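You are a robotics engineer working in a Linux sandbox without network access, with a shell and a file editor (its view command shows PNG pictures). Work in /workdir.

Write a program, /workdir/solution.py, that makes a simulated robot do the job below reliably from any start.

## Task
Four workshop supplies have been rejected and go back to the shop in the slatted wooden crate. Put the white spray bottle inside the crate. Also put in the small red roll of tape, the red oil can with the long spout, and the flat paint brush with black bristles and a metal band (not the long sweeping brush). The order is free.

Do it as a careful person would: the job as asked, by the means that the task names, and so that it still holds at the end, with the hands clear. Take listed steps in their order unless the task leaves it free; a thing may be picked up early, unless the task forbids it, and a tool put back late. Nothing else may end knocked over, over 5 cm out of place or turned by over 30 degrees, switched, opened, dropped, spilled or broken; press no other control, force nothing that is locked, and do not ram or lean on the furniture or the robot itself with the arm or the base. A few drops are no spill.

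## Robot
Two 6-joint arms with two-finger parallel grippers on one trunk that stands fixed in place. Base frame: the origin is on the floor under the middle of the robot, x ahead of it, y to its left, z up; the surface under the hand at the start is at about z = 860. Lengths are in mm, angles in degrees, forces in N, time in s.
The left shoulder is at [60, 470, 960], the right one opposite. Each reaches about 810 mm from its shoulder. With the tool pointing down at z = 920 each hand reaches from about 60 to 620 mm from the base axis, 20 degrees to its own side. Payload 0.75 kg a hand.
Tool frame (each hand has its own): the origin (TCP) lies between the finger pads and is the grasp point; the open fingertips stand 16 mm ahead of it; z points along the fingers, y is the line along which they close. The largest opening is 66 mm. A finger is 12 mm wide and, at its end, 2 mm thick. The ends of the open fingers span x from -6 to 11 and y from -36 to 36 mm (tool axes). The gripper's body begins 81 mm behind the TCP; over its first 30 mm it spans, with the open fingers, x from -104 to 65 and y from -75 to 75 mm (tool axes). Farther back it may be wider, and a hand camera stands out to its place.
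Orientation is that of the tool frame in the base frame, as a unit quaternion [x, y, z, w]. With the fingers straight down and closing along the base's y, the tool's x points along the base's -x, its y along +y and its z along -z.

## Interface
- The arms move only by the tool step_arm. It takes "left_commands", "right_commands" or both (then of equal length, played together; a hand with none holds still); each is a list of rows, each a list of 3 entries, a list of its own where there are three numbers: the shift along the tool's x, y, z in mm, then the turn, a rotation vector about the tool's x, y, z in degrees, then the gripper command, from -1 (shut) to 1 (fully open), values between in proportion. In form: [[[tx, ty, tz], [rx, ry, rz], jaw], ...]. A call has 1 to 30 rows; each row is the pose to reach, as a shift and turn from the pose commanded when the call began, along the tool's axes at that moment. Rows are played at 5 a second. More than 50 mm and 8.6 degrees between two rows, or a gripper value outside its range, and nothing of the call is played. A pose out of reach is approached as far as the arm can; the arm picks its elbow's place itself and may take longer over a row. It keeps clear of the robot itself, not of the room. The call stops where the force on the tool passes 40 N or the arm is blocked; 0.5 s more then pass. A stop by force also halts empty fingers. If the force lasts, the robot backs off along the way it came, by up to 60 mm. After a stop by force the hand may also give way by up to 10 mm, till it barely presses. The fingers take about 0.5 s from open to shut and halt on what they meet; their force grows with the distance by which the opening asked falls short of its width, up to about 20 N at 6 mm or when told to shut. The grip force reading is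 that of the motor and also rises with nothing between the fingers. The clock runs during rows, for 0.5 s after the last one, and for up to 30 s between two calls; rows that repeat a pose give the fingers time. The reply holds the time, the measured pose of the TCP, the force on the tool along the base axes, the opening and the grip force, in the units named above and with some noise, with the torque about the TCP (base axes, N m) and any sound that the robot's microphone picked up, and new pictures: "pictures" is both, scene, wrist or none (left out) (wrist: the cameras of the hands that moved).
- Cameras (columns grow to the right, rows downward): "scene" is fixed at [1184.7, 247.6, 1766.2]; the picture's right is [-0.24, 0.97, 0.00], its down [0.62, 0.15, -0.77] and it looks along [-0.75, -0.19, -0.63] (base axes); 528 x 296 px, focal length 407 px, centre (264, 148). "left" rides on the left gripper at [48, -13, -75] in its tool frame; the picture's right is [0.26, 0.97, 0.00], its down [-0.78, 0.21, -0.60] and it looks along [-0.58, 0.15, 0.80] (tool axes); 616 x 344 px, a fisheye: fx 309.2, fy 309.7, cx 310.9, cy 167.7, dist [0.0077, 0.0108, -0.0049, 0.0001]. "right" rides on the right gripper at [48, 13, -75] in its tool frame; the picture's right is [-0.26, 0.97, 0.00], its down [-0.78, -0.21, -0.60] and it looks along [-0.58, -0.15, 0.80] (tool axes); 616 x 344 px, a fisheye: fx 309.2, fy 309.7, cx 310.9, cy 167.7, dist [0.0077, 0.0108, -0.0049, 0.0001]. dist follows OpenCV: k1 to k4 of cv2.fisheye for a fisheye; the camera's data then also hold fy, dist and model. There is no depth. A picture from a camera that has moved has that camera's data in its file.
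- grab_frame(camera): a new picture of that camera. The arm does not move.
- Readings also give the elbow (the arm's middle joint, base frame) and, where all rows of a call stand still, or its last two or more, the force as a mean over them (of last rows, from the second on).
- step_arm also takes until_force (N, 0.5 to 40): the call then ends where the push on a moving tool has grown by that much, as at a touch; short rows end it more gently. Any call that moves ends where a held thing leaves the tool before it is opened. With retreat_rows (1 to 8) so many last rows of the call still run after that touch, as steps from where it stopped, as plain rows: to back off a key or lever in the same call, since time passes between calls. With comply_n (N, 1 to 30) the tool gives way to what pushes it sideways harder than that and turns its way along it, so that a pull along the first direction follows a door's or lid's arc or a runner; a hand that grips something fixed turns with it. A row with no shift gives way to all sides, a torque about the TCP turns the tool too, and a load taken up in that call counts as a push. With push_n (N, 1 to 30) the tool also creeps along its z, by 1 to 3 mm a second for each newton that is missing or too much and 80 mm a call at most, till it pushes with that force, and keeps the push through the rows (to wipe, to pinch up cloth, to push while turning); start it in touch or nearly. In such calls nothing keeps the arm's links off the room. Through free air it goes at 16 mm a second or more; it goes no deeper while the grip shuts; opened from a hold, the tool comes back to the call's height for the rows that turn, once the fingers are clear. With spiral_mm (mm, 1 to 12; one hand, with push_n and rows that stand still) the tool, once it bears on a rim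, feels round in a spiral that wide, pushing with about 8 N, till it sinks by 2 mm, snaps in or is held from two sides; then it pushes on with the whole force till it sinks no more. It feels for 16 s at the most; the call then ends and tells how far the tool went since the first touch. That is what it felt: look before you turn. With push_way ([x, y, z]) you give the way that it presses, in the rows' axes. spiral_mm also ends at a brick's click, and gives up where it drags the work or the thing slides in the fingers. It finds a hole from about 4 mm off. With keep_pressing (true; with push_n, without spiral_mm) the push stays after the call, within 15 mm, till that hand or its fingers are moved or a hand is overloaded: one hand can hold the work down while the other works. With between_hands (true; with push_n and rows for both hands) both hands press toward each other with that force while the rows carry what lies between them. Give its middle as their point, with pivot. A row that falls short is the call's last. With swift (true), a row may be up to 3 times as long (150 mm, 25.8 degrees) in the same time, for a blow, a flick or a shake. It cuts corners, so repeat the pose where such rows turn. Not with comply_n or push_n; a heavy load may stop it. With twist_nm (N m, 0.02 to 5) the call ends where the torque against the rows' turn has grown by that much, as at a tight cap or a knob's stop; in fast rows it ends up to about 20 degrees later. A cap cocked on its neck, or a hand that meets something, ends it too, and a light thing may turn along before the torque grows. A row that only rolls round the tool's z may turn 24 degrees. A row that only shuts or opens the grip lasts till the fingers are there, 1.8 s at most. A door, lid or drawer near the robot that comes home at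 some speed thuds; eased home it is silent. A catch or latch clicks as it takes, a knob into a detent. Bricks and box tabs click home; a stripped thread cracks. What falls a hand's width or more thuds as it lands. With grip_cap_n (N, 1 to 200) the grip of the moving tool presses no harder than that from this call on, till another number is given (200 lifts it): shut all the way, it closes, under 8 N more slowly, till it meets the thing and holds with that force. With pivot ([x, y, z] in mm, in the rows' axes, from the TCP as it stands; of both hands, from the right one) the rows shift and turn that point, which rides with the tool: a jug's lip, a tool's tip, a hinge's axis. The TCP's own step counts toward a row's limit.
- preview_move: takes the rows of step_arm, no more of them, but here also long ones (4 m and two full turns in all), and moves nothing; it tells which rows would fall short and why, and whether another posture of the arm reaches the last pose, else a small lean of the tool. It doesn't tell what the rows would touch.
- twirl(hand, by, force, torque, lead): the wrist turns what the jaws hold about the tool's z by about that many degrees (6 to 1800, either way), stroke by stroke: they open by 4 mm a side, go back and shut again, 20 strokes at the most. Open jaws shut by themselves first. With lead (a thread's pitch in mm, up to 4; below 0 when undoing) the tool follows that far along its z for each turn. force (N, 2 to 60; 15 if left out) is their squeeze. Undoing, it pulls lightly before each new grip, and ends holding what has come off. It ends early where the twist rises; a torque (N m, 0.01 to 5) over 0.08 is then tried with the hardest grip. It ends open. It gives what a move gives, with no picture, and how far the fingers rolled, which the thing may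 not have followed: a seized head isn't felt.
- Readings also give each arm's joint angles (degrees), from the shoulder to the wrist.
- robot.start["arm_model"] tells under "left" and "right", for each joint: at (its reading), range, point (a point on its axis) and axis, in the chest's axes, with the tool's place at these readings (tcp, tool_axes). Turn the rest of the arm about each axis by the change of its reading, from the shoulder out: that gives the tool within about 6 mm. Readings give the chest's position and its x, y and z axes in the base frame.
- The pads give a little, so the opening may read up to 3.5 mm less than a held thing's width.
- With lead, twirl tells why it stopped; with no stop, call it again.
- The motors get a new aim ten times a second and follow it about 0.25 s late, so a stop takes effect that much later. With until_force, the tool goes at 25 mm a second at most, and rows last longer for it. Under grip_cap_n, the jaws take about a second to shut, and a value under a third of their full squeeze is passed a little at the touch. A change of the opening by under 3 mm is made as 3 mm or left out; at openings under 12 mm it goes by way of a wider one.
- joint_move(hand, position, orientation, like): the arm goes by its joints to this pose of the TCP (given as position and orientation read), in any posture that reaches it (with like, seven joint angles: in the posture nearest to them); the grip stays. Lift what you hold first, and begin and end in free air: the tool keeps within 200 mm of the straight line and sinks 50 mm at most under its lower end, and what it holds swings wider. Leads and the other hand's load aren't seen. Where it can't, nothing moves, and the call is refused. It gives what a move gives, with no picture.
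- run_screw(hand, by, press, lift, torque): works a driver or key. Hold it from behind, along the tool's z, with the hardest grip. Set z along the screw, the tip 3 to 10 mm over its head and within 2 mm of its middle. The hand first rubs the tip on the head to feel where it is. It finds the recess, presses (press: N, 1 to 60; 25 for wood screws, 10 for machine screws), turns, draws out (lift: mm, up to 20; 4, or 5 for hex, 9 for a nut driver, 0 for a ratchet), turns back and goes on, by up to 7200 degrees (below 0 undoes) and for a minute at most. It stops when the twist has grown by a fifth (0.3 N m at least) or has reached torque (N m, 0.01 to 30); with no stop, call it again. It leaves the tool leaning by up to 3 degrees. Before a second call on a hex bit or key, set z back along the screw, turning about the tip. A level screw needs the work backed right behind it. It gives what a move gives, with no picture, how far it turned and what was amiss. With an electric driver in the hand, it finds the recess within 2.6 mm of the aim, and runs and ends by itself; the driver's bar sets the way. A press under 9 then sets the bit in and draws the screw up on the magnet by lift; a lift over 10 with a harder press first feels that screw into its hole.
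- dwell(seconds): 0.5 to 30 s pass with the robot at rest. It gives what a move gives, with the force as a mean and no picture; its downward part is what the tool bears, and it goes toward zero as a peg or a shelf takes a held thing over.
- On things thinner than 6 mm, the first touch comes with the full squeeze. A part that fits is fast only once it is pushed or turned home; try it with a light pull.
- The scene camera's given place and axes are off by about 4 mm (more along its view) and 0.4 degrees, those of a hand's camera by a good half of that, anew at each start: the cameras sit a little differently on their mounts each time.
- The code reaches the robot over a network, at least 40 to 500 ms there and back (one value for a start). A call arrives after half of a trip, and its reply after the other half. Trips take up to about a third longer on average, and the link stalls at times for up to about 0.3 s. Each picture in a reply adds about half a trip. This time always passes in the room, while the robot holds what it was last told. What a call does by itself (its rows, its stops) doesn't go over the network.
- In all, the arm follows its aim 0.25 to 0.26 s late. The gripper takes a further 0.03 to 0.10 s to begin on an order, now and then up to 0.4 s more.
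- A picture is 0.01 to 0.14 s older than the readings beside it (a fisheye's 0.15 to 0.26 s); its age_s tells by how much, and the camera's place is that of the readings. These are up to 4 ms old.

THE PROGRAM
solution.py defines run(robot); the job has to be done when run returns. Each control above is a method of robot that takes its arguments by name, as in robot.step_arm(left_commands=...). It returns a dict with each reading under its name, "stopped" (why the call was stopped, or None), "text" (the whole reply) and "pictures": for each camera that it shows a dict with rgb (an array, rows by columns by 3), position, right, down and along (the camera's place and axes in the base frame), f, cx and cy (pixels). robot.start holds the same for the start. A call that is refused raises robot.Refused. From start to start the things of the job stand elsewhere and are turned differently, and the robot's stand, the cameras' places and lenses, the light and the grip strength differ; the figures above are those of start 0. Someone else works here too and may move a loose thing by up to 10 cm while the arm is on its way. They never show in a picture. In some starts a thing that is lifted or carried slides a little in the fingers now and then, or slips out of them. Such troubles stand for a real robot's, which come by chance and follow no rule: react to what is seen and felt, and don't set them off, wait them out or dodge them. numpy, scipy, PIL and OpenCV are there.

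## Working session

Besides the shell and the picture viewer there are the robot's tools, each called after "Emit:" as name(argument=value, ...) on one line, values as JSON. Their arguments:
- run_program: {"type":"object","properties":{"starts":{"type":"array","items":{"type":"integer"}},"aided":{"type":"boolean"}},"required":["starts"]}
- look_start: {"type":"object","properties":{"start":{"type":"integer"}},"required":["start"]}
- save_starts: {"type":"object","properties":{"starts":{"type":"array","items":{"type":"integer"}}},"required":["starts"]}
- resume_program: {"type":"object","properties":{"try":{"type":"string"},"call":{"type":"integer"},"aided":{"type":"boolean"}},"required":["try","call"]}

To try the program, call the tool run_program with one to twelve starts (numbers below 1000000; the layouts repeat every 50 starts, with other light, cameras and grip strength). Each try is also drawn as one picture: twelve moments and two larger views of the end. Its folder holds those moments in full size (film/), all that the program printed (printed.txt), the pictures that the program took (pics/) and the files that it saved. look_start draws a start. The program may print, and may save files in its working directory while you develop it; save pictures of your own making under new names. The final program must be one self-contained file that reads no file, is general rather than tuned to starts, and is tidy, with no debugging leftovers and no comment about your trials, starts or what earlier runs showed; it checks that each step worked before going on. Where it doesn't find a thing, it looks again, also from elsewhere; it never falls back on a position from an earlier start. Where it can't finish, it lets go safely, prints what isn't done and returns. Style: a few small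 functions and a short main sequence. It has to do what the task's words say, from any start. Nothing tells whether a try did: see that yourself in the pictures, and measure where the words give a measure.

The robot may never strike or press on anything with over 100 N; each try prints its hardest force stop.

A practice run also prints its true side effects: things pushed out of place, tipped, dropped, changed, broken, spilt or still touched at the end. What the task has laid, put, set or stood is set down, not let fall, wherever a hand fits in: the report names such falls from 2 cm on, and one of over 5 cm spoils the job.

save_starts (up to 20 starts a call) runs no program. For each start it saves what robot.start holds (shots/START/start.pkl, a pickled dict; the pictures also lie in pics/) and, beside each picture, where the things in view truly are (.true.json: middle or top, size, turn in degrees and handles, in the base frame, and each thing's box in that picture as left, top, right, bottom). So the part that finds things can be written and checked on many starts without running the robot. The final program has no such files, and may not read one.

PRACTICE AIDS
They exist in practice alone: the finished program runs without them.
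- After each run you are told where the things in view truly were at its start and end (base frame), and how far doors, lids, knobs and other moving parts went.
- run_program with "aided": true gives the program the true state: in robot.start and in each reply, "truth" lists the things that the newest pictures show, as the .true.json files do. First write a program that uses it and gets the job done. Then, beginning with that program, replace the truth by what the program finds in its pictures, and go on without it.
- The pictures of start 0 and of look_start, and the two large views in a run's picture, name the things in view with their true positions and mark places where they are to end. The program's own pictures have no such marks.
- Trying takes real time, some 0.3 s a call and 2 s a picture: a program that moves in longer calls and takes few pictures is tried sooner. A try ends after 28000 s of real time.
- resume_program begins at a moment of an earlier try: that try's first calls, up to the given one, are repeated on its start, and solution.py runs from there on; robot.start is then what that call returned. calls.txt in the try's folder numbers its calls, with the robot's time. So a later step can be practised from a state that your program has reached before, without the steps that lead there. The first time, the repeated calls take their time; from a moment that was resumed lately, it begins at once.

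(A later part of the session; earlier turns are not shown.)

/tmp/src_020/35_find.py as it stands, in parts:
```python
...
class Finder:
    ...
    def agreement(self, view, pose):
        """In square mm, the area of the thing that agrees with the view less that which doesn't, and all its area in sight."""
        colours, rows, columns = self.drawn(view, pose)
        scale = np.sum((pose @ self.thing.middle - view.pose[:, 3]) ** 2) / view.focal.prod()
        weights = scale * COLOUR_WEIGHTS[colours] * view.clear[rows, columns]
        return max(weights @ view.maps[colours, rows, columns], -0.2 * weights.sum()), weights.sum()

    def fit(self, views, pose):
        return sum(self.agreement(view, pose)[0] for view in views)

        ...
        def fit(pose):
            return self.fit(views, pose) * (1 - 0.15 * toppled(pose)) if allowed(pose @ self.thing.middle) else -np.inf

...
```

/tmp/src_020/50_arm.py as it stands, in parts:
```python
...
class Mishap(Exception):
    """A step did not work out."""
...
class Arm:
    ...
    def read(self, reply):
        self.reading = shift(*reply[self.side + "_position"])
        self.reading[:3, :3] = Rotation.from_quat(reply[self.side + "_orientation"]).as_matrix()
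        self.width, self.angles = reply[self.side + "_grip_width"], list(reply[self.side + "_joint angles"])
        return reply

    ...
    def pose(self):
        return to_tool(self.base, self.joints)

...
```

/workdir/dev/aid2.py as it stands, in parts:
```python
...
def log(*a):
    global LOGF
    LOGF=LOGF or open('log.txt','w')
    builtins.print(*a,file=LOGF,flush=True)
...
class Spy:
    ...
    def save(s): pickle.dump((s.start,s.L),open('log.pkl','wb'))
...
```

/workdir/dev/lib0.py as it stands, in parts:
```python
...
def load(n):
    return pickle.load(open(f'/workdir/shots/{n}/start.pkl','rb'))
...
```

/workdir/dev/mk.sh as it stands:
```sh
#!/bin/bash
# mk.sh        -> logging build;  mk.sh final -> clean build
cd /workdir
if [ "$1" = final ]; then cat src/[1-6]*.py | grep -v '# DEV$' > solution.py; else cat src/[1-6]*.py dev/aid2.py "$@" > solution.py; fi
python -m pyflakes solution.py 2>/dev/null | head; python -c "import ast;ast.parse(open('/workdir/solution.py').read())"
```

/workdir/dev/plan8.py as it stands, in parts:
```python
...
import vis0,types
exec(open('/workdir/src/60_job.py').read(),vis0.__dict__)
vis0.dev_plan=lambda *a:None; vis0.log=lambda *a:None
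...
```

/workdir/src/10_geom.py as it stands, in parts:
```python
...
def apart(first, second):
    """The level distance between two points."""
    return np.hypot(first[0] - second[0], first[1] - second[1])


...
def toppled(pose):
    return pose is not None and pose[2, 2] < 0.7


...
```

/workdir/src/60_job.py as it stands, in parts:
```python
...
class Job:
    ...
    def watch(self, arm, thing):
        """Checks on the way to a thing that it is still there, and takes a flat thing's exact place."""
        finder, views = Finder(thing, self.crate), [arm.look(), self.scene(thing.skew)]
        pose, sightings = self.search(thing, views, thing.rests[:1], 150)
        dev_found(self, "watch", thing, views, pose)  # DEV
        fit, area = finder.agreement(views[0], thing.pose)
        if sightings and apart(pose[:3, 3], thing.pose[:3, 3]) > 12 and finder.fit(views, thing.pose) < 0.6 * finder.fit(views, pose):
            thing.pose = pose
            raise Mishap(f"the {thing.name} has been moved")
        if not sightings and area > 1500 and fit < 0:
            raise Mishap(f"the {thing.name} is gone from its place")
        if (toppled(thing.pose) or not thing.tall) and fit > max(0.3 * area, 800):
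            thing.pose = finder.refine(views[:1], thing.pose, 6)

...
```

```bash
cd /workdir && cat src/40_plan*; cat dev/aid2.py; cat dev/lg.sh
```

```text
JOINT_LOW = np.array([-120, -85, 16, -150, 20, -163])
JOINT_HIGH = np.array([120, 75, 158, 150, 121, 163])
WIDEST, STANDOFF, BENT = 66.0, 50.0, 60.0
STIFFNESS = np.array([9, 9, 5, 1.5, 1.5, 0.8]) * 1e-4
INNER_HALVES = np.array([191, 141])
CRATE_BOXES = np.array([[(195.5, 0, 105), (4.5, 150, 105)], [(0, 145.5, 105), (200, 4.5, 105)],
                        [(179, 129, 105), (12, 12, 105)]])
FINGER_BALLS = np.array([(0, 1, 12, 5), (0, 3, -3, 7), (0, 6, -20, 11), (-11, 8, -38, 10), (11, 8, -38, 10),
                         (-19, 9, -56, 11), (19, 9, -56, 11), (0, 9, -68, 17)], float)
HAND_BALLS = np.array([(x, y, -92, 15) for x in (-8, 8) for y in (-62, -37, -12, 12, 37, 62)]
                      + [(54, 0, -84, 16), (30, 0, -92, 15), (0, 0, -122, 33), (0, 0, -160, 30), (0, 0, -200, 32),
                         (-50, 0, -124, 18), (-84, 0, -116, 30)], float)
FOREARM_BALLS = np.array([(0, 0, z, 30 if 120 < z < 210 else 24) for z in range(0, 300, 18)], float)

INFO = {}  # DEV


class Plan(NamedTuple):
    cost: float
    grip: Grip
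    hold: np.ndarray
    spot: np.ndarray
    release: np.ndarray


def crate_distance(crate, points):
    folded = np.abs((points - crate[:3, 3]) @ crate[:3, :3])
    beyond = np.abs(folded[..., None, :] - CRATE_BOXES[:, 0]) - CRATE_BOXES[:, 1]
    return (np.linalg.norm(np.maximum(beyond, 0), axis=-1) + np.minimum(beyond.max(-1), 0)).min(-1)


def depth_inside(crate, points):
    return (INNER_HALVES - np.abs((points - crate[:3, 3]) @ crate[:3, :2])).min(-1)


def cloud(points):
    return cKDTree(np.concatenate([np.zeros((1, 3)), *points]))


class Space:
    """What one arm has to keep clear of: the crate, and other bodies given as points."""

    def __init__(self, base, crate, bodies):
        self.base, self.crate, self.tree = base, crate, cloud(bodies)

    def distance(self, points):
        nearest = self.tree.query(points, distance_upper_bound=70)[0]
        return np.minimum(crate_distance(self.crate, points), np.minimum(nearest, 3 * (nearest - 12)))

    def gaps(self, joints, opening):
        """How far each ball of the hand and the forearm is from touching something."""
        finger = FINGER_BALLS + (0, opening / 2, 0, 0)
        hand = np.r_[finger, finger * (1, -1, 1, 1), HAND_BALLS]
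        centres = np.concatenate([moved(to_tool(self.base, joints), hand[:, :3]),
                                  moved(to_forearm(self.base, *joints[:, :3].T), FOREARM_BALLS[:, :3])], 1)
        gaps = self.distance(centres) - np.r_[hand[:, 3], FOREARM_BALLS[:, 3]]
        own = np.linalg.norm(centres[:, len(hand):] - centres[:, len(hand) - 1, None], axis=-1) - 35
        return np.c_[gaps, own.min(1), centres[:, 2 * len(finger):, 2].min(1) - BENCH - 30]


def strain(joints):
    """Degrees beyond the comfortable range of each joint."""
    beyond = np.maximum(joints - JOINT_HIGH, 0) + np.maximum(JOINT_LOW - joints, 0)
    beyond[..., 2] += np.maximum(36 - joints[..., 2], 0) ** 2 / 150
    return beyond


def crowding(gaps):
    return np.exp(-np.clip(gaps, -40, None) / 10)


def hold_of(grip, facing, lean, spin):
    """The tool's pose in the thing's frame, with the pads at the grip's point."""
    x, y, z = grip.point
    pads = shift(x, 0, z) @ turn("y", grip.slant) @ turn("z", spin) @ shift(y=y)
    return pads @ turn("z", facing) @ turn("y", 180 - lean) @ shift(z=-grip.depth)


def rising(thing, spot, count):
    """Poses of a toppled thing as it is raised on its bottom edge until it hangs upright just above a spot."""
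    yaw, tilt, roll = Rotation.from_matrix(thing.pose[:3, :3]).as_euler("ZXZ", degrees=True)
    swing, way = (heading(spot) - yaw - roll + 180) % 360 - 180, spot - thing.pose
    for share in np.linspace(0, 1, count):
        pose = shift(*(thing.pose + share ** 2 * way).T[3, :2]) @ turn("z", yaw + share * swing)
        pose = pose @ turn("x", (1 - share) * tilt) @ turn("z", roll)
        yield shift(z=BENCH + 16 * share - moved(pose, thing.points[thing.points[:, 2] < 5])[..., 2].min(-1)) @ pose


def squeeze(gaps):
    """The cost of a list of gaps at the ends of a carry, where a touch is worse than on the way."""
    INFO["seen"] = INFO.get("seen", [])[-1:] + [np.array(gaps)[:, 0]]  # DEV
    return sum(crowding(gap) + 0.2 * np.maximum(3 - gap, 0) for gap in gaps)


class Carry:
    """The choices in carrying a thing by one grip: the hold, and the spot that leaves the kept room free.

    Without a source only the crate's end counts. Given the next hold, the spot is on the bench, to take hold anew.
    """

    def __init__(self, thing, grip, space, kept, source, then):
        self.thing, self.grip, self.space, self.kept, self.source, self.then = thing, grip, space, cloud(kept), source, then

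    def poses(self, choice):
        """The hold, the thing's pose at rest and its pose as it is let go."""
        facing, lean, spin, x, y, yaw, drop, tilt = choice
        facing = np.take(self.grip.facings, facing.astype(int))
        if self.then is None:
            spot = self.space.crate @ shift(150 * x, 100 * y, FLOOR - BENCH) @ turn("z", 130 * yaw - spin - facing)
        else:
            x, y = (160 * x, 160 * y) if toppled(self.source) else (50 * x - 50, 60 * y)
            spot = shift(self.source[0, 3] + x, self.source[1, 3] + y, BENCH) @ turn("z", 180 * yaw)
        fall = np.maximum(drop, -moved(turn("y", tilt), self.thing.points)[..., 2].min(-1))
        return hold_of(self.grip, facing, lean, spin), spot, spot @ shift(z=fall) @ turn("y", tilt)

    def hand_cost(self, hold, spot, release, way):
        stands = [release @ hold] + [pose @ held for pose, held in ((self.source, hold), (spot, self.then))
                                     if pose is not None and held is not None]
        clear = [shift(z=STANDOFF) @ stands[0]] + [pose @ shift(z=-STANDOFF) for pose in stands[not self.grip.hooked:]]
        hands = [(pose, self.grip.opening) for pose in stands] + [(pose, WIDEST) for pose in clear]
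        hands += [(pose @ hold, self.grip.width) for pose in way[2:-1:2]]
        joints = to_joints(self.space.base, np.array([pose for pose, _ in hands]))
        gaps = [self.space.gaps(angles, opening).min(1) for angles, (_, opening) in zip(joints, hands)]
        jumps = np.maximum(np.abs(np.diff(to_joints(self.space.base, way @ hold), axis=0)) - 24, 0)
        aloft = strain(to_joints(self.space.base, shift(z=210) @ np.array(stands))) * 0.02 * self.thing.tall
        INFO["strain"] = np.r_[strain(joints), jumps, aloft].sum((0, 2))[0]  # DEV
        return squeeze(gaps) + 0.2 * np.r_[strain(joints), jumps, aloft].sum((0, 2)) + 1e-4 * np.abs(joints[:len(stands), :, 5]).sum(0)

    def thing_cost(self, spot, release, way):
        passed = [release, shift(z=55) @ release, shift(z=110) @ release, *way[2:-1:2]]
        points = [moved(spot, self.thing.points)] + [moved(pose, self.thing.points[i % 3::3]) for i, pose in enumerate(passed)]
        points = np.concatenate(points, 1)
        inside = depth_inside(self.space.crate, points).min(1) * (1 if self.then is None else -1)
        spare = 2 * np.maximum(self.kept.query(points, distance_upper_bound=40)[0].min(1) - 12, 0)
        INFO["spare"] = spare[0]  # DEV
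        return squeeze([np.minimum(self.space.distance(points).min(1), inside)]) + crowding(spare) + 0.01 * (release - spot)[:, 2, 3]

    def cost(self, choice):
        hold, spot, release = self.poses(choice)
        way = np.array(list(rising(self.thing, spot, 11)) if toppled(self.source) else [spot])
        liking = self.thing.tall * 3e-4 * np.abs(choice[2]) + toppled(self.source) * 0.1 * np.hypot(choice[3], choice[4])
        return self.hand_cost(hold, spot, release, way) + self.thing_cost(spot, release, way) + liking + self.grip.penalty

    def best(self):
        grip, thing = self.grip, self.thing
        bounds = [(0, len(grip.facings) - 0.01), grip.leans, (-grip.spin, grip.spin), (-1, 1), (-1, 1), (-1, 1),
                  (0, 0 if thing.tall else 14), (-thing.tilt, thing.tilt)]
        found = differential_evolution(self.cost, bounds, vectorized=True, updating="deferred", popsize=16, maxiter=60,
                                       recombination=0.95, polish=False, seed=0)
        self.cost(found.x[:, None])  # DEV
        INFO[found.fun] = found.x, (np.r_[INFO["seen"][0], INFO["seen"][1], INFO["spare"]], INFO["strain"], 0, 0)  # DEV
        return Plan(found.fun, grip, *self.poses(found.x))


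def options(thing, space, kept=(), source=None, then=None):
    """A plan for each way to grip the thing, the best first."""
    grips = thing.side_grips if toppled(source) else thing.grips
    return sorted((Carry(thing, grip, space, kept, source, then).best() for grip in grips), key=lambda plan: plan.cost)


def settle(path, blocks, gradient, top):
    """The step that balances the springs between the knots of a path against the pull on each knot.

    Given the knot where the arm is straightest, shoulder and elbow are made to turn the same way about it:
    turned against each other in a nearly straight arm, their friction reads as a large force.
    """
    legs = np.diff(np.eye(len(path)), axis=0)
    rest = 0.3 * np.sign(np.arange(len(legs)) + 0.5 - top)[:, None]
    straight = (np.abs(legs) @ path[:, 2:3] < 2 * BENT) * (0, 1, 1, 0, 0, 0) * (top > 0)
    step, tight, stretch = np.zeros_like(path), np.zeros(straight.shape), np.kron(legs, np.eye(6))
    for _ in range(6 if top else 1):
        springs = stretch.T * (STIFFNESS + tight).ravel() @ stretch + block_diag(*blocks)
        pull = legs.T @ (tight * rest - (STIFFNESS + tight) * (legs @ path)) - gradient
        step[1:-1] = np.linalg.solve(springs[6:-6, 6:-6], pull[1:-1].ravel()).reshape(-1, 6)
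        tight = np.maximum(tight, straight * (legs @ (path + step) / rest < 1))
    return step


def relax(path, residuals, rounds, sliding, top=0):
    """Gauss-Newton on the inner knots of a joint path. Unless sliding, the knots keep their places along it."""
    probes = np.r_[np.zeros((1, 6)), 0.1 * np.eye(6)]
    for _ in range(rounds):
        values = residuals((path + probes[:, None]).reshape(-1, 6)).reshape(7, len(path), -1)
        slopes = np.moveaxis(values[1:] - values[0], 0, 1) / 0.1
        ahead = np.gradient(path, axis=0) * STIFFNESS
        ahead *= (not sliding) / np.linalg.norm(ahead + 1e-12, axis=1, keepdims=True)
        blocks = slopes @ np.swapaxes(slopes, 1, 2) + ahead[:, :, None] * ahead[:, None] + 2e-4 * np.eye(6)
        step = settle(path, blocks, (slopes @ values[0][..., None])[..., 0], top)
        path = path + 0.7 * step / np.maximum(1, np.abs(step).max(1, keepdims=True) / 4)
    return path


def resample(points, count, lengths):
    along = np.r_[0, np.cumsum(lengths + 1e-6)]
    return np.array([np.interp(np.linspace(0, along[-1], count), along, column) for column in points.T]).T


def travel(base, path):
    """Length of each leg of a joint path in mm, with a degree of the tool's turn counted as 4 mm."""
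    poses = to_tool(base, path)
    legs = inv(poses[:-1]) @ poses[1:]
    return np.hypot(np.linalg.norm(legs[:, :3, 3], axis=1), 4 * np.degrees(Rotation.from_matrix(legs[:, :3, :3]).magnitude()))


def raised(base, pose, height):
    """The posture with the tool so much higher, and just so much nearer that the shoulder turns back."""
    low = to_joints(base, pose)
    nearer = -np.arange(height / 3)
    highs = to_joints(base, shift(nearer * np.cos(np.radians(low[0])), nearer * np.sin(np.radians(low[0])), height) @ pose)
    return highs[np.argmax((highs[:, 1] < low[1] - 0.6) | (highs[:, 2] > BENT))]


def pads_of(hold):
    """An upright frame between the pads, with its y along their closing line, in the held thing's frame."""
    return shift(*(hold @ shift(z=8))[:3, 3]) @ turn("z", heading(hold @ turn("z", 90)) - 90)


def swaying(thing, tool, hold):
    """Points of a carried thing, half of them as gripped and half as they would hang after turning in the pads."""
    points, gripped = moved(inv(pads_of(hold)), thing.points), tool @ inv(hold) @ pads_of(hold)
    droop = np.degrees(np.arctan2(gripped[:, 2, 0], gripped[:, 2, 2])) if thing.tall else inv(pads_of(hold))[0, 3] / 7
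    return np.concatenate([moved(gripped, points[::2]), moved(gripped @ turn("y", droop), points[1::2])], 1)


def arch(space, start, goal, opening, height, thing, hold):
    """A joint path that goes up to this height, over and down, eased away from obstacles, and how cramped it is."""
    def comfort(joints):
        if not thing:
            return 0.3 * strain(joints)
        tipping = (to_tool(space.base, joints) @ inv(hold) @ pads_of(hold))[:, 2, :2]
        return np.c_[0.3 * strain(joints), tipping * ((1.0, 2.0) if thing.tall else (0.5, 0.4))]

    def gaps(joints):
        tool = to_tool(space.base, joints)
        found = [space.gaps(joints, opening), tool[:, 2, 3] - BENCH - 30]
        if thing:
            points = swaying(thing, tool, hold)
            found += [space.distance(points), 2 * (points[..., 2].min(1) - BENCH - 15)]
        return np.column_stack(found)

    def off_line(joints):
        return np.c_[(to_tool(space.base, joints)[:, :3, 3] - np.tile(line, (7, 1))) * (0.02, 0.02, 0.04), comfort(joints)]

    corners = to_tool(space.base, np.array([start, start, goal, goal]))[:, :3, 3]
    corners[1:3, 2] = np.maximum(corners[1:3, 2], height)
    lengths = np.linalg.norm(np.diff(corners, axis=0), axis=1)
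    count = int(8 + lengths.sum() / 30 + np.abs(goal - start).max() / 20)
    line = resample(corners, count, lengths)
    heavy = bool(thing and thing.tall)
    path = relax(np.linspace(start, goal, count), off_line, 25, True)
    path = relax(path, off_line, 12 * heavy, True, path[:, 2].argmin())
    for _ in range(4):
        path = resample(path, count, travel(space.base, path))
        path[1:-1] = (path[:-2] + 2 * path[1:-1] + path[2:]) / 4
        path = relax(path, lambda joints: np.c_[np.sqrt(crowding(gaps(joints))), comfort(joints)], 8, False, heavy * path[:, 2].argmin())
    dense = resample(path, 4 * count, np.ones(count - 1))
    INFO["gaps"] = INFO.get("gaps", [])[-3:] + [round(gaps(dense).min())]  # DEV
    return path, crowding(gaps(dense).min(1)).max() + 0.2 * strain(dense).sum(1).max()


def route(space, start, goal, opening, heights, thing=None, hold=None):
    """The roomiest of the arches of these heights between two postures, the earlier ones preferred, and how cramped it is."""
    paths, costs = zip(*[arch(space, start, goal, opening, height, thing, hold) for height in heights])
    log("gaps", INFO["gaps"][-len(heights):], np.round(costs, 2).tolist())  # DEV
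    return paths[np.argmin(costs + 0.03 * np.arange(len(costs)))], min(costs)


import pickle, time, builtins
np.set_printoptions(precision=1, suppress=True, linewidth=220)
NAMES={'roll of tape':('insulating tape',0),'paint brush':('paint brush',0),'oil can':('oil can',28),'spray bottle':('spray bottle',3.5)}
LOGF=None
def log(*a):
    global LOGF
    LOGF=LOGF or open('log.txt','w')
    builtins.print(*a,file=LOGF,flush=True)
def print(*a):
    log('PRINT',*a); builtins.print(*a)
class Spy:
    def __init__(s,robot):
        s.r=robot; s.start=robot.start; s.Refused=robot.Refused; s.T={}; s.L=[]; s.note(robot.start); s.t=0
        if len(s.start.get('pictures') or {})<3:
            s.start=dict(robot.dwell(seconds=.5)); s.start['pictures']={c:robot.grab_frame(camera=c)['pictures'][c] for c in ('left','right')}
    def note(s,r):
        for t in r.get('truth') or []:
            o=s.T.get(t['name'])
            if t['name'] in [v[0] for v in NAMES.values()]+['wooden crate'] and (not o or np.abs(np.subtract(t['centre'],o['centre'])).max()>2):
                log('T',t['name'],t['centre'],t['yaw'],t.get('tilt'),t['foot_top_z'])
            s.T[t['name']]=t
    def __getattr__(s,name):
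        def call(**kw):
            r=getattr(s.r,name)(**kw); s.L.append((name,kw,r))
            side=kw.get('hand') or ('left' if 'left_commands' in kw else 'right')
            if name=='dwell': pass
            elif side+'_position' in r:
                log('   #%d'%len(s.L),name,side,len(kw.get(side+'_commands',[])),'t',r['time'],'p',np.array(r[side+'_position']),'f',np.array(r[side+'_force']),'w',r[side+'_grip_width'],r[side+'_finger_force'],r['stopped'] or '',[l for l in r['text'].split('\n') if 'sound' in l or 'heard' in l] or '')
            else: log('   #%d'%len(s.L),name,kw)
            s.note(r)
            return r
        return call
    def save(s): pickle.dump((s.start,s.L),open('log.pkl','wb'))
def true_pose(T,name):
    k,dx=NAMES[name]; t=T[k]; return shift(*t['centre'][:2],t['foot_top_z'][0])@turn('z',t['yaw'])@shift(dx)
def true_crate(T):
    t=T['wooden crate']; return shift(*t['centre'][:2],860)@turn('z',(t['yaw']+90)%180-90)
def yaw(P): return np.degrees(np.arctan2(P[1,0],P[0,0]))
def wrap(a): return (a+180)%360-180
def dev_crate(job):
    log('CRATE',job.crate[:2,3],'%.1f'%yaw(job.crate),'scene',(job.scene_seat@job.crate-job.crate)[:2,3],crate_offset.info.round(2).tolist(),'cpu %.0f'%time.process_time())
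def dev_found(job,tag,thing,views,pose):
    if pose is None: return log('F',tag,thing.name,None)
    T=job.robot.T; e=''
    if NAMES[thing.name][0] in T and 'wooden crate' in T:
        G=job.crate@inv(true_crate(T))@true_pose(T,thing.name); e='err %s %.0f'%((pose-G)[:2,3],wrap(yaw(pose)-yaw(G)))
    F=Finder(thing,job.crate); A=[F.agreement(v,pose) for v in views]
    log('F',tag,thing.name,pose[:3,3],'%.0f'%yaw(pose),'LYING z%s x%s'%((100*pose[:3,2]).round(),(100*pose[:3,0]).round()) if toppled(pose) else e,'' if thing.pose is None else 'd %s'%(pose-thing.pose)[:2,3],'seen',len(F.sightings(views,pose)),'' if thing.pose is None or tag!='watch' else 'rel %.2f'%(F.fit(views,thing.pose)/(F.fit(views,pose)+1e-9)),
        ' '.join('%.2f/%d'%(f/a,a/100) if a>200 else '-' for f,a in (A if len(A)<5 else sorted(A,key=lambda x:-x[0])[:6])))
def dev_plan(tag,t,p):
    x,(g,s,r,f)=INFO[p.cost]
    log('P',tag,t.name,[*t.grips,*t.side_grips].index(p.grip),'cost %.2f'%p.cost,'gaps',g.round(),'strain %.0f'%s,x,'spot',p.spot[:2,3],'%.0f'%yaw(p.spot))
real_run=run
def run(robot):
    robot=Spy(robot)
    try: real_run(robot)
    except Exception as e:
        import traceback; log(traceback.format_exc()); print('crash',e)
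    finally: log('cpu %.0f'%time.process_time()); robot.save()
#!/bin/bash
# lg.sh RUN [pattern to start from]
grep -v '^M \|^skew\|^gaps\|^C \|^S \|^CRATE\|^P ideal\|^P option' /workdir/runs/$1/log.txt | awk '!/^   #/ || /stopped|sound/' | sed -e 's/; the commanded.*//' -e 's/(the readings.*//' -e 's/  */ /g' -e 's/\.0\b//g' -e 's/spray bottle/B/; s/oil can/C/; s/paint brush/P/; s/roll of tape/R/; s/insulating tape/R/' | cut -c1-190
```

```bash
cd /workdir && ls runs/021_start32 runs/021_start32/pics | head -100; grep -n "watch oil\|grab_frame" runs/021_start32/log.txt | sed -n 30,60p
```

```text
runs/021_start32:
calls.txt
film
film.png
log.pkl
log.txt
pics
printed.txt
solution.py

runs/021_start32/pics:
000_left.json
000_left.png
000_right.json
000_right.png
000_scene.json
000_scene.png
005_left.json
005_left.png
009_left.json
009_left.png
013_left.json
013_left.png
016_left.json
016_left.png
020_left.json
020_left.png
024_left.json
024_left.png
027_left.json
027_left.png
031_left.json
031_left.png
035_left.json
035_left.png
039_left.json
039_left.png
043_left.json
043_left.png
048_right.json
048_right.png
051_right.json
051_right.png
055_right.json
055_right.png
059_right.json
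059_right.png
063_right.json
063_right.png
066_right.json
066_right.png
070_right.json
070_right.png
074_right.json
074_right.png
078_right.json
078_right.png
081_right.json
081_right.png
085_right.json
085_right.png
087_scene.json
087_scene.png
088_scene.json
088_scene.png
092_left.json
092_left.png
093_scene.json
093_scene.png
096_left.json
096_left.png
097_scene.json
097_scene.png
101_scene.json
101_scene.png
113_left.json
113_left.png
120_left.json
120_left.png
123_left.json
123_left.png
126_left.json
126_left.png
129_scene.json
129_scene.png
134_right.json
134_right.png
135_scene.json
135_scene.png
138_right.json
138_right.png
139_scene.json
139_scene.png
143_scene.json
143_scene.png
154_right.json
154_right.png
160_right.json
160_right.png
163_right.json
107:   #94 grab_frame {'camera': 'left'}
112:   #99 grab_frame {'camera': 'left'}
114:   #102 grab_frame {'camera': 'left'}
116:   #105 grab_frame {'camera': 'left'}
118:   #107 grab_frame {'camera': 'scene'}
126:   #111 grab_frame {'camera': 'right'}
127:   #112 grab_frame {'camera': 'scene'}
130:   #115 grab_frame {'camera': 'right'}
131:   #116 grab_frame {'camera': 'scene'}
138:   #120 grab_frame {'camera': 'scene'}
159:   #130 grab_frame {'camera': 'right'}
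164:   #135 grab_frame {'camera': 'right'}
166:   #138 grab_frame {'camera': 'right'}
168:   #141 grab_frame {'camera': 'right'}
170:   #143 grab_frame {'camera': 'scene'}
182:   #146 grab_frame {'camera': 'left'}
183:   #147 grab_frame {'camera': 'scene'}
184:F watch oil can [280.2 144.5 860. ] -158 err [-77.7  -9.6] -4 d [-78.5  -7. ] seen 1 rel 0.57 - 0.91/11
188:   #152 grab_frame {'camera': 'left'}
192:   #156 grab_frame {'camera': 'left'}
195:   #160 grab_frame {'camera': 'left'}
197:   #163 grab_frame {'camera': 'left'}
199:   #165 grab_frame {'camera': 'scene'}
212:   #168 grab_frame {'camera': 'left'}
213:   #169 grab_frame {'camera': 'scene'}
214:F watch oil can [246.  146.9 860. ] -154 err [-111.9   -7.2] 0 d [-112.3   -4.8] seen 1 rel 0.43 - 0.91/11
218:   #174 grab_frame {'camera': 'left'}
222:   #178 grab_frame {'camera': 'left'}
225:   #182 grab_frame {'camera': 'left'}
227:   #185 grab_frame {'camera': 'left'}
229:   #187 grab_frame {'camera': 'scene'}
```

```bash
cd /workdir && ls runs/021_start32/pics | grep png | sed -n 48,75p | tr '\n' ' '; python - <<'E'
import pickle,numpy as np
from PIL import Image
s,L=pickle.load(open('runs/021_start32/log.pkl','rb'))
ims=[]
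for i in (146,147,165):
    n,kw,r=L[i-1]; p=r['pictures'][kw['camera']]; ims.append(Image.fromarray(np.uint8(p['rgb'])))
W=Image.new('RGB',(1232,344+592))
W.paste(ims[0],(0,0)); W.paste(ims[2],(620,0)); W.paste(ims[1].resize((1056,592)),(0,344)); W.save('view/a.png')
E
```

```text
173_left.png 174_scene.png 179_left.png 183_left.png 188_left.png 191_left.png 193_scene.png 197_left.png 198_scene.png 203_left.png 207_left.png 212_left.png 215_left.png 217_scene.png 221_left.png 222_scene.png 227_left.png 231_left.png 236_left.png 239_left.png 241_scene.png 245_left.png 246_scene.png 249_left.png 250_scene.png 254_scene.png 263_left.png 268_left.png 
```

View /workdir/view/a.png

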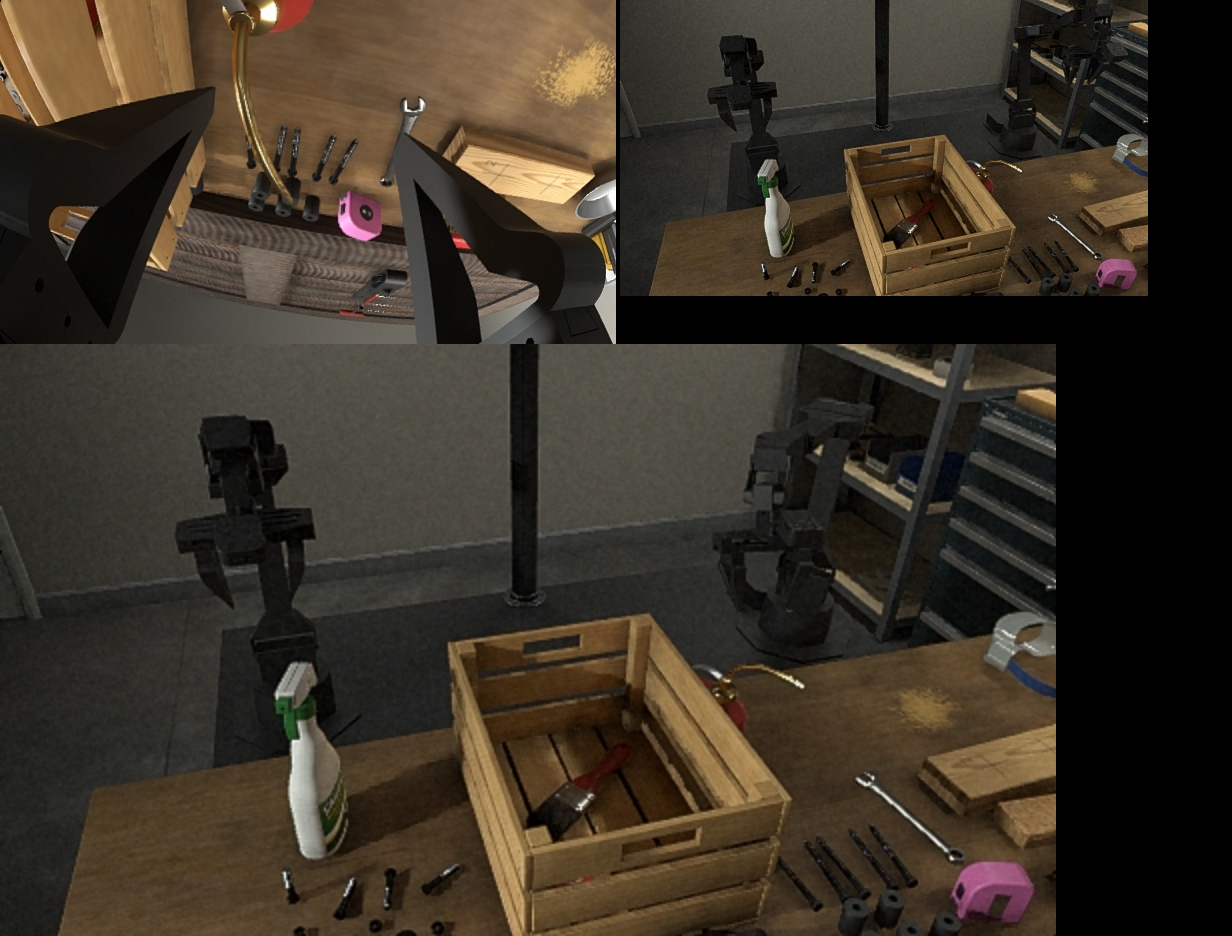

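```bash
cd /workdir && for r in runs/01[2-9]_* runs/02*; do [ -f $r/log.txt ] && grep -v '^   #\|^M \|^T ' $r/log.txt | awk -v r=$(basename $r) '/^F watch/ {last=$0} /has been moved|is gone/ {print r, last}' ; done | sed -e 's/  */ /g' | cut -c1-170; cat dev/nm.py | head -40
```

```text
013_start22 F watch paint brush [484.9 399. 860. ] -111 err [0.1 2.9] -0 d [70.5 -2.4] seen 2 rel -0.28 0.76/30 0.64/74
013_start22 F watch oil can [358.6 155.7 860. ] 3 err [84.9 42.7] 81 d [34.8 21.2] seen 1 rel 0.10 0.75/56 -
013_start22 F watch oil can [360.6 151.9 860. ] -9 err [86.9 38.8] 69 d [37.1 15.7] seen 1 rel 0.08 0.68/58 -
013_start22 F watch oil can [354.9 164.8 860. ] 4 err [81.2 51.8] 82 d [31.3 28.7] seen 1 rel 0.06 0.77/63 0.00/4
013_start22 F watch oil can [357.6 163.9 860. ] 15 err [83.9 50.8] 93 d [34.9 28.6] seen 1 rel 0.19 0.81/66 0.48/4
013_start22 F watch oil can [356.2 165.4 860. ] 14 err [82.5 52.4] 92 d [32.6 30.1] seen 1 rel 0.15 0.79/69 0.63/6
013_start22 F watch oil can [354.7 164.9 860. ] 16 err [81. 51.9] 94 d [32.6 28.7] seen 1 rel 0.09 0.76/66 0.68/4
013_start34 F watch roll of tape [ 461.3 -393.3 860. ] 160 err [-1.1 0.3] -143 d [-47.9 40.2] seen 2 rel -0.25 0.92/24 0.86/39
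015_start10 F watch spray bottle [ 528.2 -572.1 889. ] -143 LYING z[-60. 80. 0.] x[-27. -21. -94.] d [-30.7 -37.2] seen 1 rel -0.02 0.14/36 0.48/141
015_start8 F watch spray bottle [ 171. -319.9 889. ] 51 LYING z[ 77. -64. 0.] x[ 55. 67. -50.] d [10. 5.] seen 0 rel 2.37 0.01/65 -0.20/49
015_start9 F watch spray bottle [ 308.7 -548.6 889. ] -25 LYING z[43. 90. 0.] x[ 45. -21. -87.] d [-40.5 20.6] seen 0 rel 0.77 -0.01/63 0.41/133
018_start22 F watch paint brush [432.7 484.5 860. ] -111 err [-0.2 3.5] 0 d [19. 82.9] seen 2 rel -0.28 0.92/13 0.75/75
019_start35 F watch roll of tape [ 354.8 -359.2 860. ] -10 err [0.3 0.5] -134 d [-75.1 25.4] seen 1 rel -0.36 0.92/27 0.35/37
019_start4 F watch roll of tape [ 358.5 -536.9 860. ] 170 err [ 0.4 -1.3] 125 d [ 37.4 -79.5] seen 2 rel -0.24 0.85/22 0.85/42
020_start16 F watch paint brush [349.8 359.7 860. ] -92 err [0.5 5.6] -0 d [ 23.5 -54. ] seen 2 rel -0.29 0.73/42 0.62/77
020_start24 F watch roll of tape [ 339.5 -445.3 860. ] 50 err [3.7 0.6] -55 d [-74.9 46.8] seen 1 rel -0.39 0.88/8 0.77/33
020_start28 F watch paint brush [427.5 515.4 860. ] 80 err [-1.2 -0.8] -1 d [51.7 53.2] seen 2 rel -0.24 0.92/31 0.75/80
021_start32 F watch oil can [280.2 144.5 860. ] -158 err [-77.7 -9.6] -4 d [-78.5 -7. ] seen 1 rel 0.57 - 0.91/11
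021_start32 F watch oil can [246. 146.9 860. ] -154 err [-111.9 -7.2] 0 d [-112.3 -4.8] seen 1 rel 0.43 - 0.91/11
021_start32 F watch oil can [259.8 132.7 860. ] -2 err [-98.2 -21.4] 153 d [-98.6 -18.9] seen 1 rel 0.53 - 0.94/10
021_start37 F watch paint brush [376.3 419.2 860. ] -109 err [1.4 2.9] 0 d [ -3.8 -49.5] seen 2 rel -0.24 0.83/35 0.74/71
import sys,re,numpy as np
for d in sys.argv[1:]:
    L=open(d+'/log.txt').read().split('\n'); o=[]; plan=None; last=None; tilt={}
    S=[l.split()[2] for l in L if l.startswith('S ')]
    for i,l in enumerate(L):
        if l.startswith('P plan'):
            g=[float(x) for x in re.search(r'gaps \[(.*?)\]',l)[1].split()]; m=re.search(r'(\w+) (\d) cost (\S+)',l); o.append('| %s%s g%d'%(m[1][:2],m[2],min(g[:-1]))); name=m[1]
        if l.startswith('F watch'): last=l
        if l.startswith('M at'):
            e=re.search(r'err \[(.*?)\] (\S+)',last)
            if e and name in ('brush','tape'): o.append('e%d'%np.hypot(*map(float,e[1].split())))
        if l.startswith('gaps') and L[i+1].startswith('   #'):
            g=[int(x) for x in re.search(r'\[(.*?)\]',l)[1].split(',')]
            if max(g)<10: o.append('route%d'%max(g))
        if l.startswith('T ') and ('can' in l or 'bottle' in l):
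            m=re.search(r'\] \S+ (\S+) \[',l)
            if float(m[1])>10: o.append('tilt'+m[1])
        if l.startswith('F locate') and ' d [' in l and int(re.search(r'seen (\d+)',l)[1])<2: o.append('UNSEEN')
        if 'stopped' in l and l.startswith('   #'): o.append('STOP' if 'force' in l else 'LOST')
    print(d[5:],'S',S,' '.join(o))
```

```bash
cd /workdir && cp -r src /tmp/src_021 && python - <<'E'
p='src/60_job.py'; s=open(p).read()
old=s[s.index("        fit, area = finder.agreement(views[0], thing.pose)\n        if sightings and apart"):s.index("        if (toppled(thing.pose) or not thing.tall) and fit")]
new='''        fit, area = finder.agreement(views[0], thing.pose)
        in_place = sightings and apart(pose[:3, 3], thing.pose[:3, 3]) < 12
        if sightings and not in_place and finder.fit(views, pose) > max(finder.fit(views, thing.pose) / 0.6, 1500):
            thing.pose = pose
            raise Mishap(f"the {thing.name} has been moved")
        if not in_place and area > 1500 and fit < 0:
            raise Mishap(f"the {thing.name} is gone from its place")
'''
s=s.replace(old,new); open(p,'w').write(s)
E
cat dev/skip.py; echo ----; cat dev/drop.py; echo ----; sed -n 205,214p runs/015_start9/calls.txt; sed -n 172,180p runs/015_start8/calls.txt; dev/lg.sh 015_start9 | tail -40 | head -30
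```

```text
real_init=Job.__init__
def init(self,robot):
    real_init(self,robot)
    for t in self.things[:2]: t.tries=PATIENCE
Job.__init__=init
----


real_bring=Job.bring; real_init=Job.__init__
def bring(self,arm,thing,plan,hold):
    if not thing.tall or hasattr(thing,'dropped'): return real_bring(self,arm,thing,plan,hold)
    thing.dropped=1; rg=np.random.default_rng(int(thing.pose[0,3]*100)); sp=self.space(arm,thing); up=arm.pose
    for _ in range(3000):
        a=rg.uniform(0,360); F=shift(*thing.pose[:3,3])@shift(*rg.normal(size=2)*40); R=shift(*-thing.pose[:3,3])@thing.pose
        tip=lambda d:F@turn('z',a)@turn('y',d)@turn('z',-a)@R
        P=shift(z=45)@tip(48 if "bottle" in thing.name else 65); L=moved(shift(z=35)@tip(90)@shift(z=30),thing.points)
        Q=to_joints(arm.base,between(shift(z=45)@up,P@hold,8))
        if strain(Q).sum()<1 and sp.gaps(Q,66).min()>10 and sp.distance(L).min()>15 and sp.distance(moved(P,thing.points)).min()>15 and depth_inside(self.crate,L).max()<0 and L[:,0].min()>240: break
    else: return real_bring(self,arm,thing,plan,hold)
    arm.slide(shift(z=45)@up); arm.slide(P@hold); log('DROP',a); arm.grip(66); self.robot.dwell(seconds=1); raise Mishap('test drop')
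def init(self,robot):
    real_init(self,robot)
    for t in self.things[:2]: t.tries=PATIENCE
Job.bring=bring; Job.__init__=init
----
205 421.0 s grab_frame
206 423.9 s step_arm
207 425.4 s dwell
208 425.7 s grab_frame
209 429.7 s step_arm
210 429.9 s grab_frame
211 441.2 s step_arm
212 442.9 s step_arm
213 444.4 s dwell
214 444.7 s grab_frame
172 308.5 s step_arm
173 309.8 s dwell
174 309.9 s grab_frame
175 313.1 s step_arm
176 313.2 s grab_frame
177 324.0 s step_arm
178 325.3 s dwell
179 325.4 s grab_frame
180 325.5 s grab_frame
T C [476, 244, 954] 120 1 [859, 1049]
T C [476, 241, 953] 120 0 [860, 1046]
F locate C [460.7 268.8 860. ] 120 err [2.3 0.7] -1 d [-24.8 -21.3] seen 5 0.91/82 0.81/87 0.83/83 0.88/75 0.83/72
P plan C 1 cost 0.25 gaps [37. 40. 92. 92. 36. 43.] strain 1 [ 0.1 44.9 7.7 0.4 -0.1 -0.4 0. 0. ] spot [492. -21.3] 132
F watch C [460.5 269.1 860. ] 120 err [2.2 0.9] -1 d [-0.1 0.2] seen 1 rel 1.00 - 0.90/87
F watch C [463.6 267. 860. ] 120 err [ 5.2 -1.2] -0 d [ 2.9 -1.9] seen 2 rel 0.97 0.89/37 0.88/86
T C [479, 243, 953] 120 0 [859, 1046]
T C [481, 242, 995] 120 0 [902, 1089]
T C [411, 85, 1263] 114 0 [1169, 1357]
T C [363, 48, 1283] 120 3 [1185, 1381]
T C [512, -42, 974] 132 2 [878, 1071]
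T C [515, -46, 965] 132 0 [872, 1058]
F locate C [496. -24.7 872. ] 132 err [ 1.1 -3.6] -0 d [ 3.9 -3.4] seen 4 0.89/68 0.88/67 0.69/78 0.49/66 0.61/8
P plan B 0 cost 0.03 gaps [46. 94. 59. 76. 60. inf] strain 0 [ 1.5 54.5 0. -0.5 -0.4 0.4 0. 0. ] spot [361. -62.3] -125
F watch B [ 358. -266.8 860. ] 180 err [-0.1 -0.9] -1 d [ 0. -1.3] seen 1 rel 0.98 - 0.66/83
F watch B [ 358.4 -266.5 860. ] -179 err [ 0.3 -0.6] 1 d [ 0.4 -1. ] seen 1 rel 0.96 -0.17/18 0.67/82
T B [360, -266, 1036] 179 0 [900, 1171]
T B [353, -342, 986] 179 33 [855, 1118]
T B [353, -360, 978] 179 41 [854, 1103]
DROP 277.4130613696171
T B [350, -369, 971] -176 46 [856, 1086]
T B [350, -355, 981] -179 39 [856, 1105]
T B [369, -418, 888] 170 91 [855, 920]
F locate B [ 349.2 -569.2 889. ] -13 LYING z[22. 98. 0.] x[ 49. -11. -87.] d [ -8.8 -303.7] seen 2 0.39/140 0.46/94 0.47/88 0.38/88 -0.20/17
PRINT Setback: test drop
P plan B 2 cost 4.17 gaps [76. 86. -5. 8. 91. 88. 41. 81. 85. 87. 50. inf] strain 10 [ 1.5 -89.1 0. -0.3 -0. -0.2 0. 0. ] spot [ 308.4 -569.4] -43
F watch B [ 300.5 -538.6 889. ] -28 LYING z[47. 88. 0.] x[ 44. -23. -87.] d [-48.7 30.6] seen 0 rel 0.75 0.21/70 0.39/130
F watch B [ 308.7 -548.6 889. ] -25 LYING z[43. 90. 0.] x[ 45. -21. -87.] d [-40.5 20.6] seen 0 rel 0.77 -0.01/63 0.41/133
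F locate B [ 350.1 -573.8 889. ] 32 LYING z[22. 98. 0.] x[ 0. 0. -100.] d [ 0.9 -4.5] seen 2 0.44/122 0.40/110 0.51/86 0.57/57 0.28/76
PRINT Setback: the B is gone from its place
```

```bash
cd /workdir && dev/mk.sh dev/skip.py
```

```text
(no output)
```

Emit:
resume_program(try="015_start9", call=210, aided=true)

```text
start 9: the program ran to its end; ended at 891 s after 206 calls; force stops 0; side effects: none; picture: runs/022_start9/film.png
truly, at the start (base frame, mm): spray bottle middle [361.0, -268.0, 995.0], turned 180.0 degrees; wooden crate middle [434.0, -21.0, 965.0], turned 5.0 degrees; insulating tape middle [485.0, -505.0, 869.0], turned 61.0 degrees; oil can middle [454.0, 238.0, 953.0], turned -175.0 degrees; paint brush middle [350.0, 419.0, 868.0], turned -93.0 degrees; spray bottle trigger middle [397.0, -268.0, 1085.0], turned to -0.0 degrees (shut 0.0, open 20.0); hex bolt middle [482.0, -438.0, 888.0], turned -163.0 degrees; hex bolt middle [502.0, -373.0, 866.0], turned -109.0 degrees; hex nut middle [538.0, -432.0, 864.0], turned 180.0 degrees; hex bolt middle [503.0, -321.0, 866.0], turned 83.0 degrees; pine test block middle [535.0, 600.0, 879.0], turned -177.0 degrees; 9/16 inch spanner middle [565.0, 395.0, 864.0], turned -172.0 degrees; hex nut middle [551.0, -344.0, 864.0], turned -134.0 degrees; hex nut middle [568.0, -369.0, 864.0], turned -157.0 degrees; hex bolt middle [502.0, -254.0, 866.0], turned -143.0 degrees; flat washer middle [586.0, -422.0, 861.0], turned -169.0 degrees
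truly, at the end (base frame, mm): spray bottle middle [435.0, 30.0, 1007.0], turned -119.0 degrees; wooden crate middle [434.0, -21.0, 965.0], turned 5.0 degrees; insulating tape middle [485.0, -505.0, 869.0], turned 61.0 degrees; oil can middle [317.0, -56.0, 965.0], turned 83.0 degrees; paint brush middle [350.0, 419.0, 868.0], turned -93.0 degrees; hex bolt middle [482.0, -438.0, 888.0], turned -163.0 degrees; hex bolt middle [502.0, -373.0, 866.0], turned -109.0 degrees; pine test block middle [535.0, 600.0, 879.0], turned -177.0 degrees; hex nut middle [538.0, -432.0, 864.0], turned 180.0 degrees; hex bolt middle [503.0, -321.0, 866.0], turned 83.0 degrees; 9/16 inch spanner middle [565.0, 395.0, 864.0], turned -172.0 degrees; spray bottle trigger middle [453.0, 62.0, 1097.0], turned to -0.0 degrees (shut 0.0, open 20.0); hex nut middle [568.0, -369.0, 864.0], turned -157.0 degrees
truly, parts that move: spray bottle trigger turns from 0 (shut) to 20 (open) degrees: -0 at the start, -0 to -0 on the way, -0 at the end; hanger wheel turns from 0 (shut) to 360 (open) degrees: 0 at the start, 0 to 0 on the way, 0 at the end
Setback: the spray bottle is gone from its place
The paint brush is NOT known to be in the crate.
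The roll of tape is NOT known to be in the crate.
The oil can is in the crate.
The spray bottle is in the crate.
```

```bash
cd /workdir && dev/lg.sh 022_start9
```

```text
T B [369, -418, 888] 170 91 [855, 920]
T wooden crate [434, -21, 965] 5 0 [860, 1070]
T R [485, -505, 869] 61 0 [860, 879]
T C [515, -45, 965] 132 0 [872, 1058]
T P [350, 419, 868] -93 0 [860, 877]
F locate B [ 390.6 -285.8 889. ] 169 LYING z[-18. -98. 0.] x[-98. 18. 0.] seen 8 0.65/115 0.58/118 0.49/136 0.59/111 0.58/108 0.70/86
F locate C [495.4 -20.7 872. ] 133 err [1.2 0.7] 1 seen 9 0.81/81 0.74/86 0.72/84 0.76/78 0.84/67 0.69/81
F locate P [346.3 425.3 860. ] -93 err [1.4 4.5] -0 seen 11 0.96/67 0.93/63 0.86/67 0.94/50 0.88/52 0.49/84
F locate R [ 486. -502.3 860. ] 10 err [-0.3 -0. ] -51 seen 8 0.88/33 0.91/31 0.87/33 0.88/32 0.90/30 0.62/42
P plan C 1 cost 0.77 gaps [17. 42. 26. 22. 27. 29.] strain 1 [ 0.1 38.4 -3.8 -0.8 0. -0.8 0. 0. ] spot [316.3 -25.5] 83
F watch C [493.3 -21.5 872. ] 132 err [-1. -0.1] -0 d [-2.1 -0.8] seen 1 rel 0.99 - 0.85/77
F watch C [497.2 -22.9 872. ] 133 err [ 2.9 -1.5] 0 d [ 1.8 -2.3] seen 2 rel 0.97 0.93/35 0.77/78
T C [516, -44, 1005] 133 0 [912, 1098]
T C [442, -22, 1157] 126 5 [1056, 1258]
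T C [314, -53, 996] 82 1 [902, 1090]
T C [317, -56, 965] 83 0 [872, 1058]
F locate C [318.8 -28.2 872. ] 82 err [ 0.3 -1.6] -1 d [ 2.5 -2.7] seen 4 0.74/81 0.89/64 0.85/23 0.31/62 0.98/11
P plan B 3 cost 0.07 gaps [58. 71. 80. 77. 64. 90. 77. 44. 89. 90. 61. 47. inf] strain 0 [ 0.5 65. 0. -0. -0.1 -0.5 0. 0. ] spot [ 389.7 -306.4] -83
F watch B [ 392.5 -286.7 889. ] 169 LYING z[-19. -98. 0.] x[-98. 19. 0.] d [ 1.9 -0.8] seen 2 rel 0.96 0.66/91 0.55/137
F watch B [ 395.1 -286.5 889. ] 169 LYING z[-19. -98. 0.] x[-98. 19. 0.] d [ 4.6 -1. ] seen 2 rel 0.96 0.57/63 0.52/138
T B [452, -377, 967] -147 49 [855, 1078]
T B [425, -303, 998] -101 3 [861, 1134]
T B [394, -304, 997] -86 6 [859, 1135]
T B [405, -300, 995] -86 0 [860, 1130]
F locate B [ 410. -300.3 860. ] -81 err [3.9 1. ] 4 d [20.3 6.1] seen 2 0.56/94 0.51/92 0.30/83 0.21/98 0.08/61
P plan B 0 cost 0.06 gaps [47. 80. 79. 42. 77. 44. inf] strain 0 [ 0.2 62.6 0. 0. 0.4 0.5 0. 0. ] spot [430.6 24.6] -116
F watch B [ 410.4 -298.2 860. ] -85 err [4.2 3.1] 1 d [0.4 2.1] seen 1 rel 0.99 0.32/64 0.50/101
F watch B [ 410.9 -297.6 860. ] -84 err [4.8 3.7] 1 d [0.9 2.7] seen 0 rel 0.94 -0.05/49 0.45/99
F locate B [ 411.6 -302. 860. ] -83 err [ 5.4 -0.7] 3 d [ 1.5 -1.6] seen 2 0.64/94 0.54/92 0.28/82 0.15/99 -0.04/39
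PRINT Setback: the B is gone from its place
P plan B 0 cost 0.06 gaps [47. 80. 79. 41. 78. 44. inf] strain 0 [ 1. 62.7 0. 0. 0.4 0.5 0. 0. ] spot [431.4 24.4] -116
F watch B [ 409.4 -301.3 860. ] -85 err [ 3.3 -0. ] 1 d [-2.2 0.6] seen 1 rel 0.95 0.38/65 0.50/100
F watch B [ 412.3 -302.5 860. ] -84 err [ 6.1 -1.2] 2 d [ 0.7 -0.6] seen 1 rel 0.92 -0.03/49 0.46/98
T B [411, -299, 996] -86 2 [860, 1131]
T B [411, -301, 1032] -85 2 [895, 1168]
T B [356, -130, 1311] -109 3 [1174, 1449]
T B [434, 28, 1033] -118 2 [897, 1170]
T B [438, 28, 1007] -119 2 [872, 1143]
T B [435, 30, 1007] -119 0 [872, 1142]
F locate B [430.1 30. 872. ] -120 err [-0.9 0.7] -2 d [-1.3 5.7] seen 2 0.48/85 0.52/57 0.42/47 0.45/42 0.31/46
PRINT The P is NOT known to be in the crate.
PRINT The R is NOT known to be in the crate.
PRINT The C is in the crate.
PRINT The B is in the crate.
cpu 129
```

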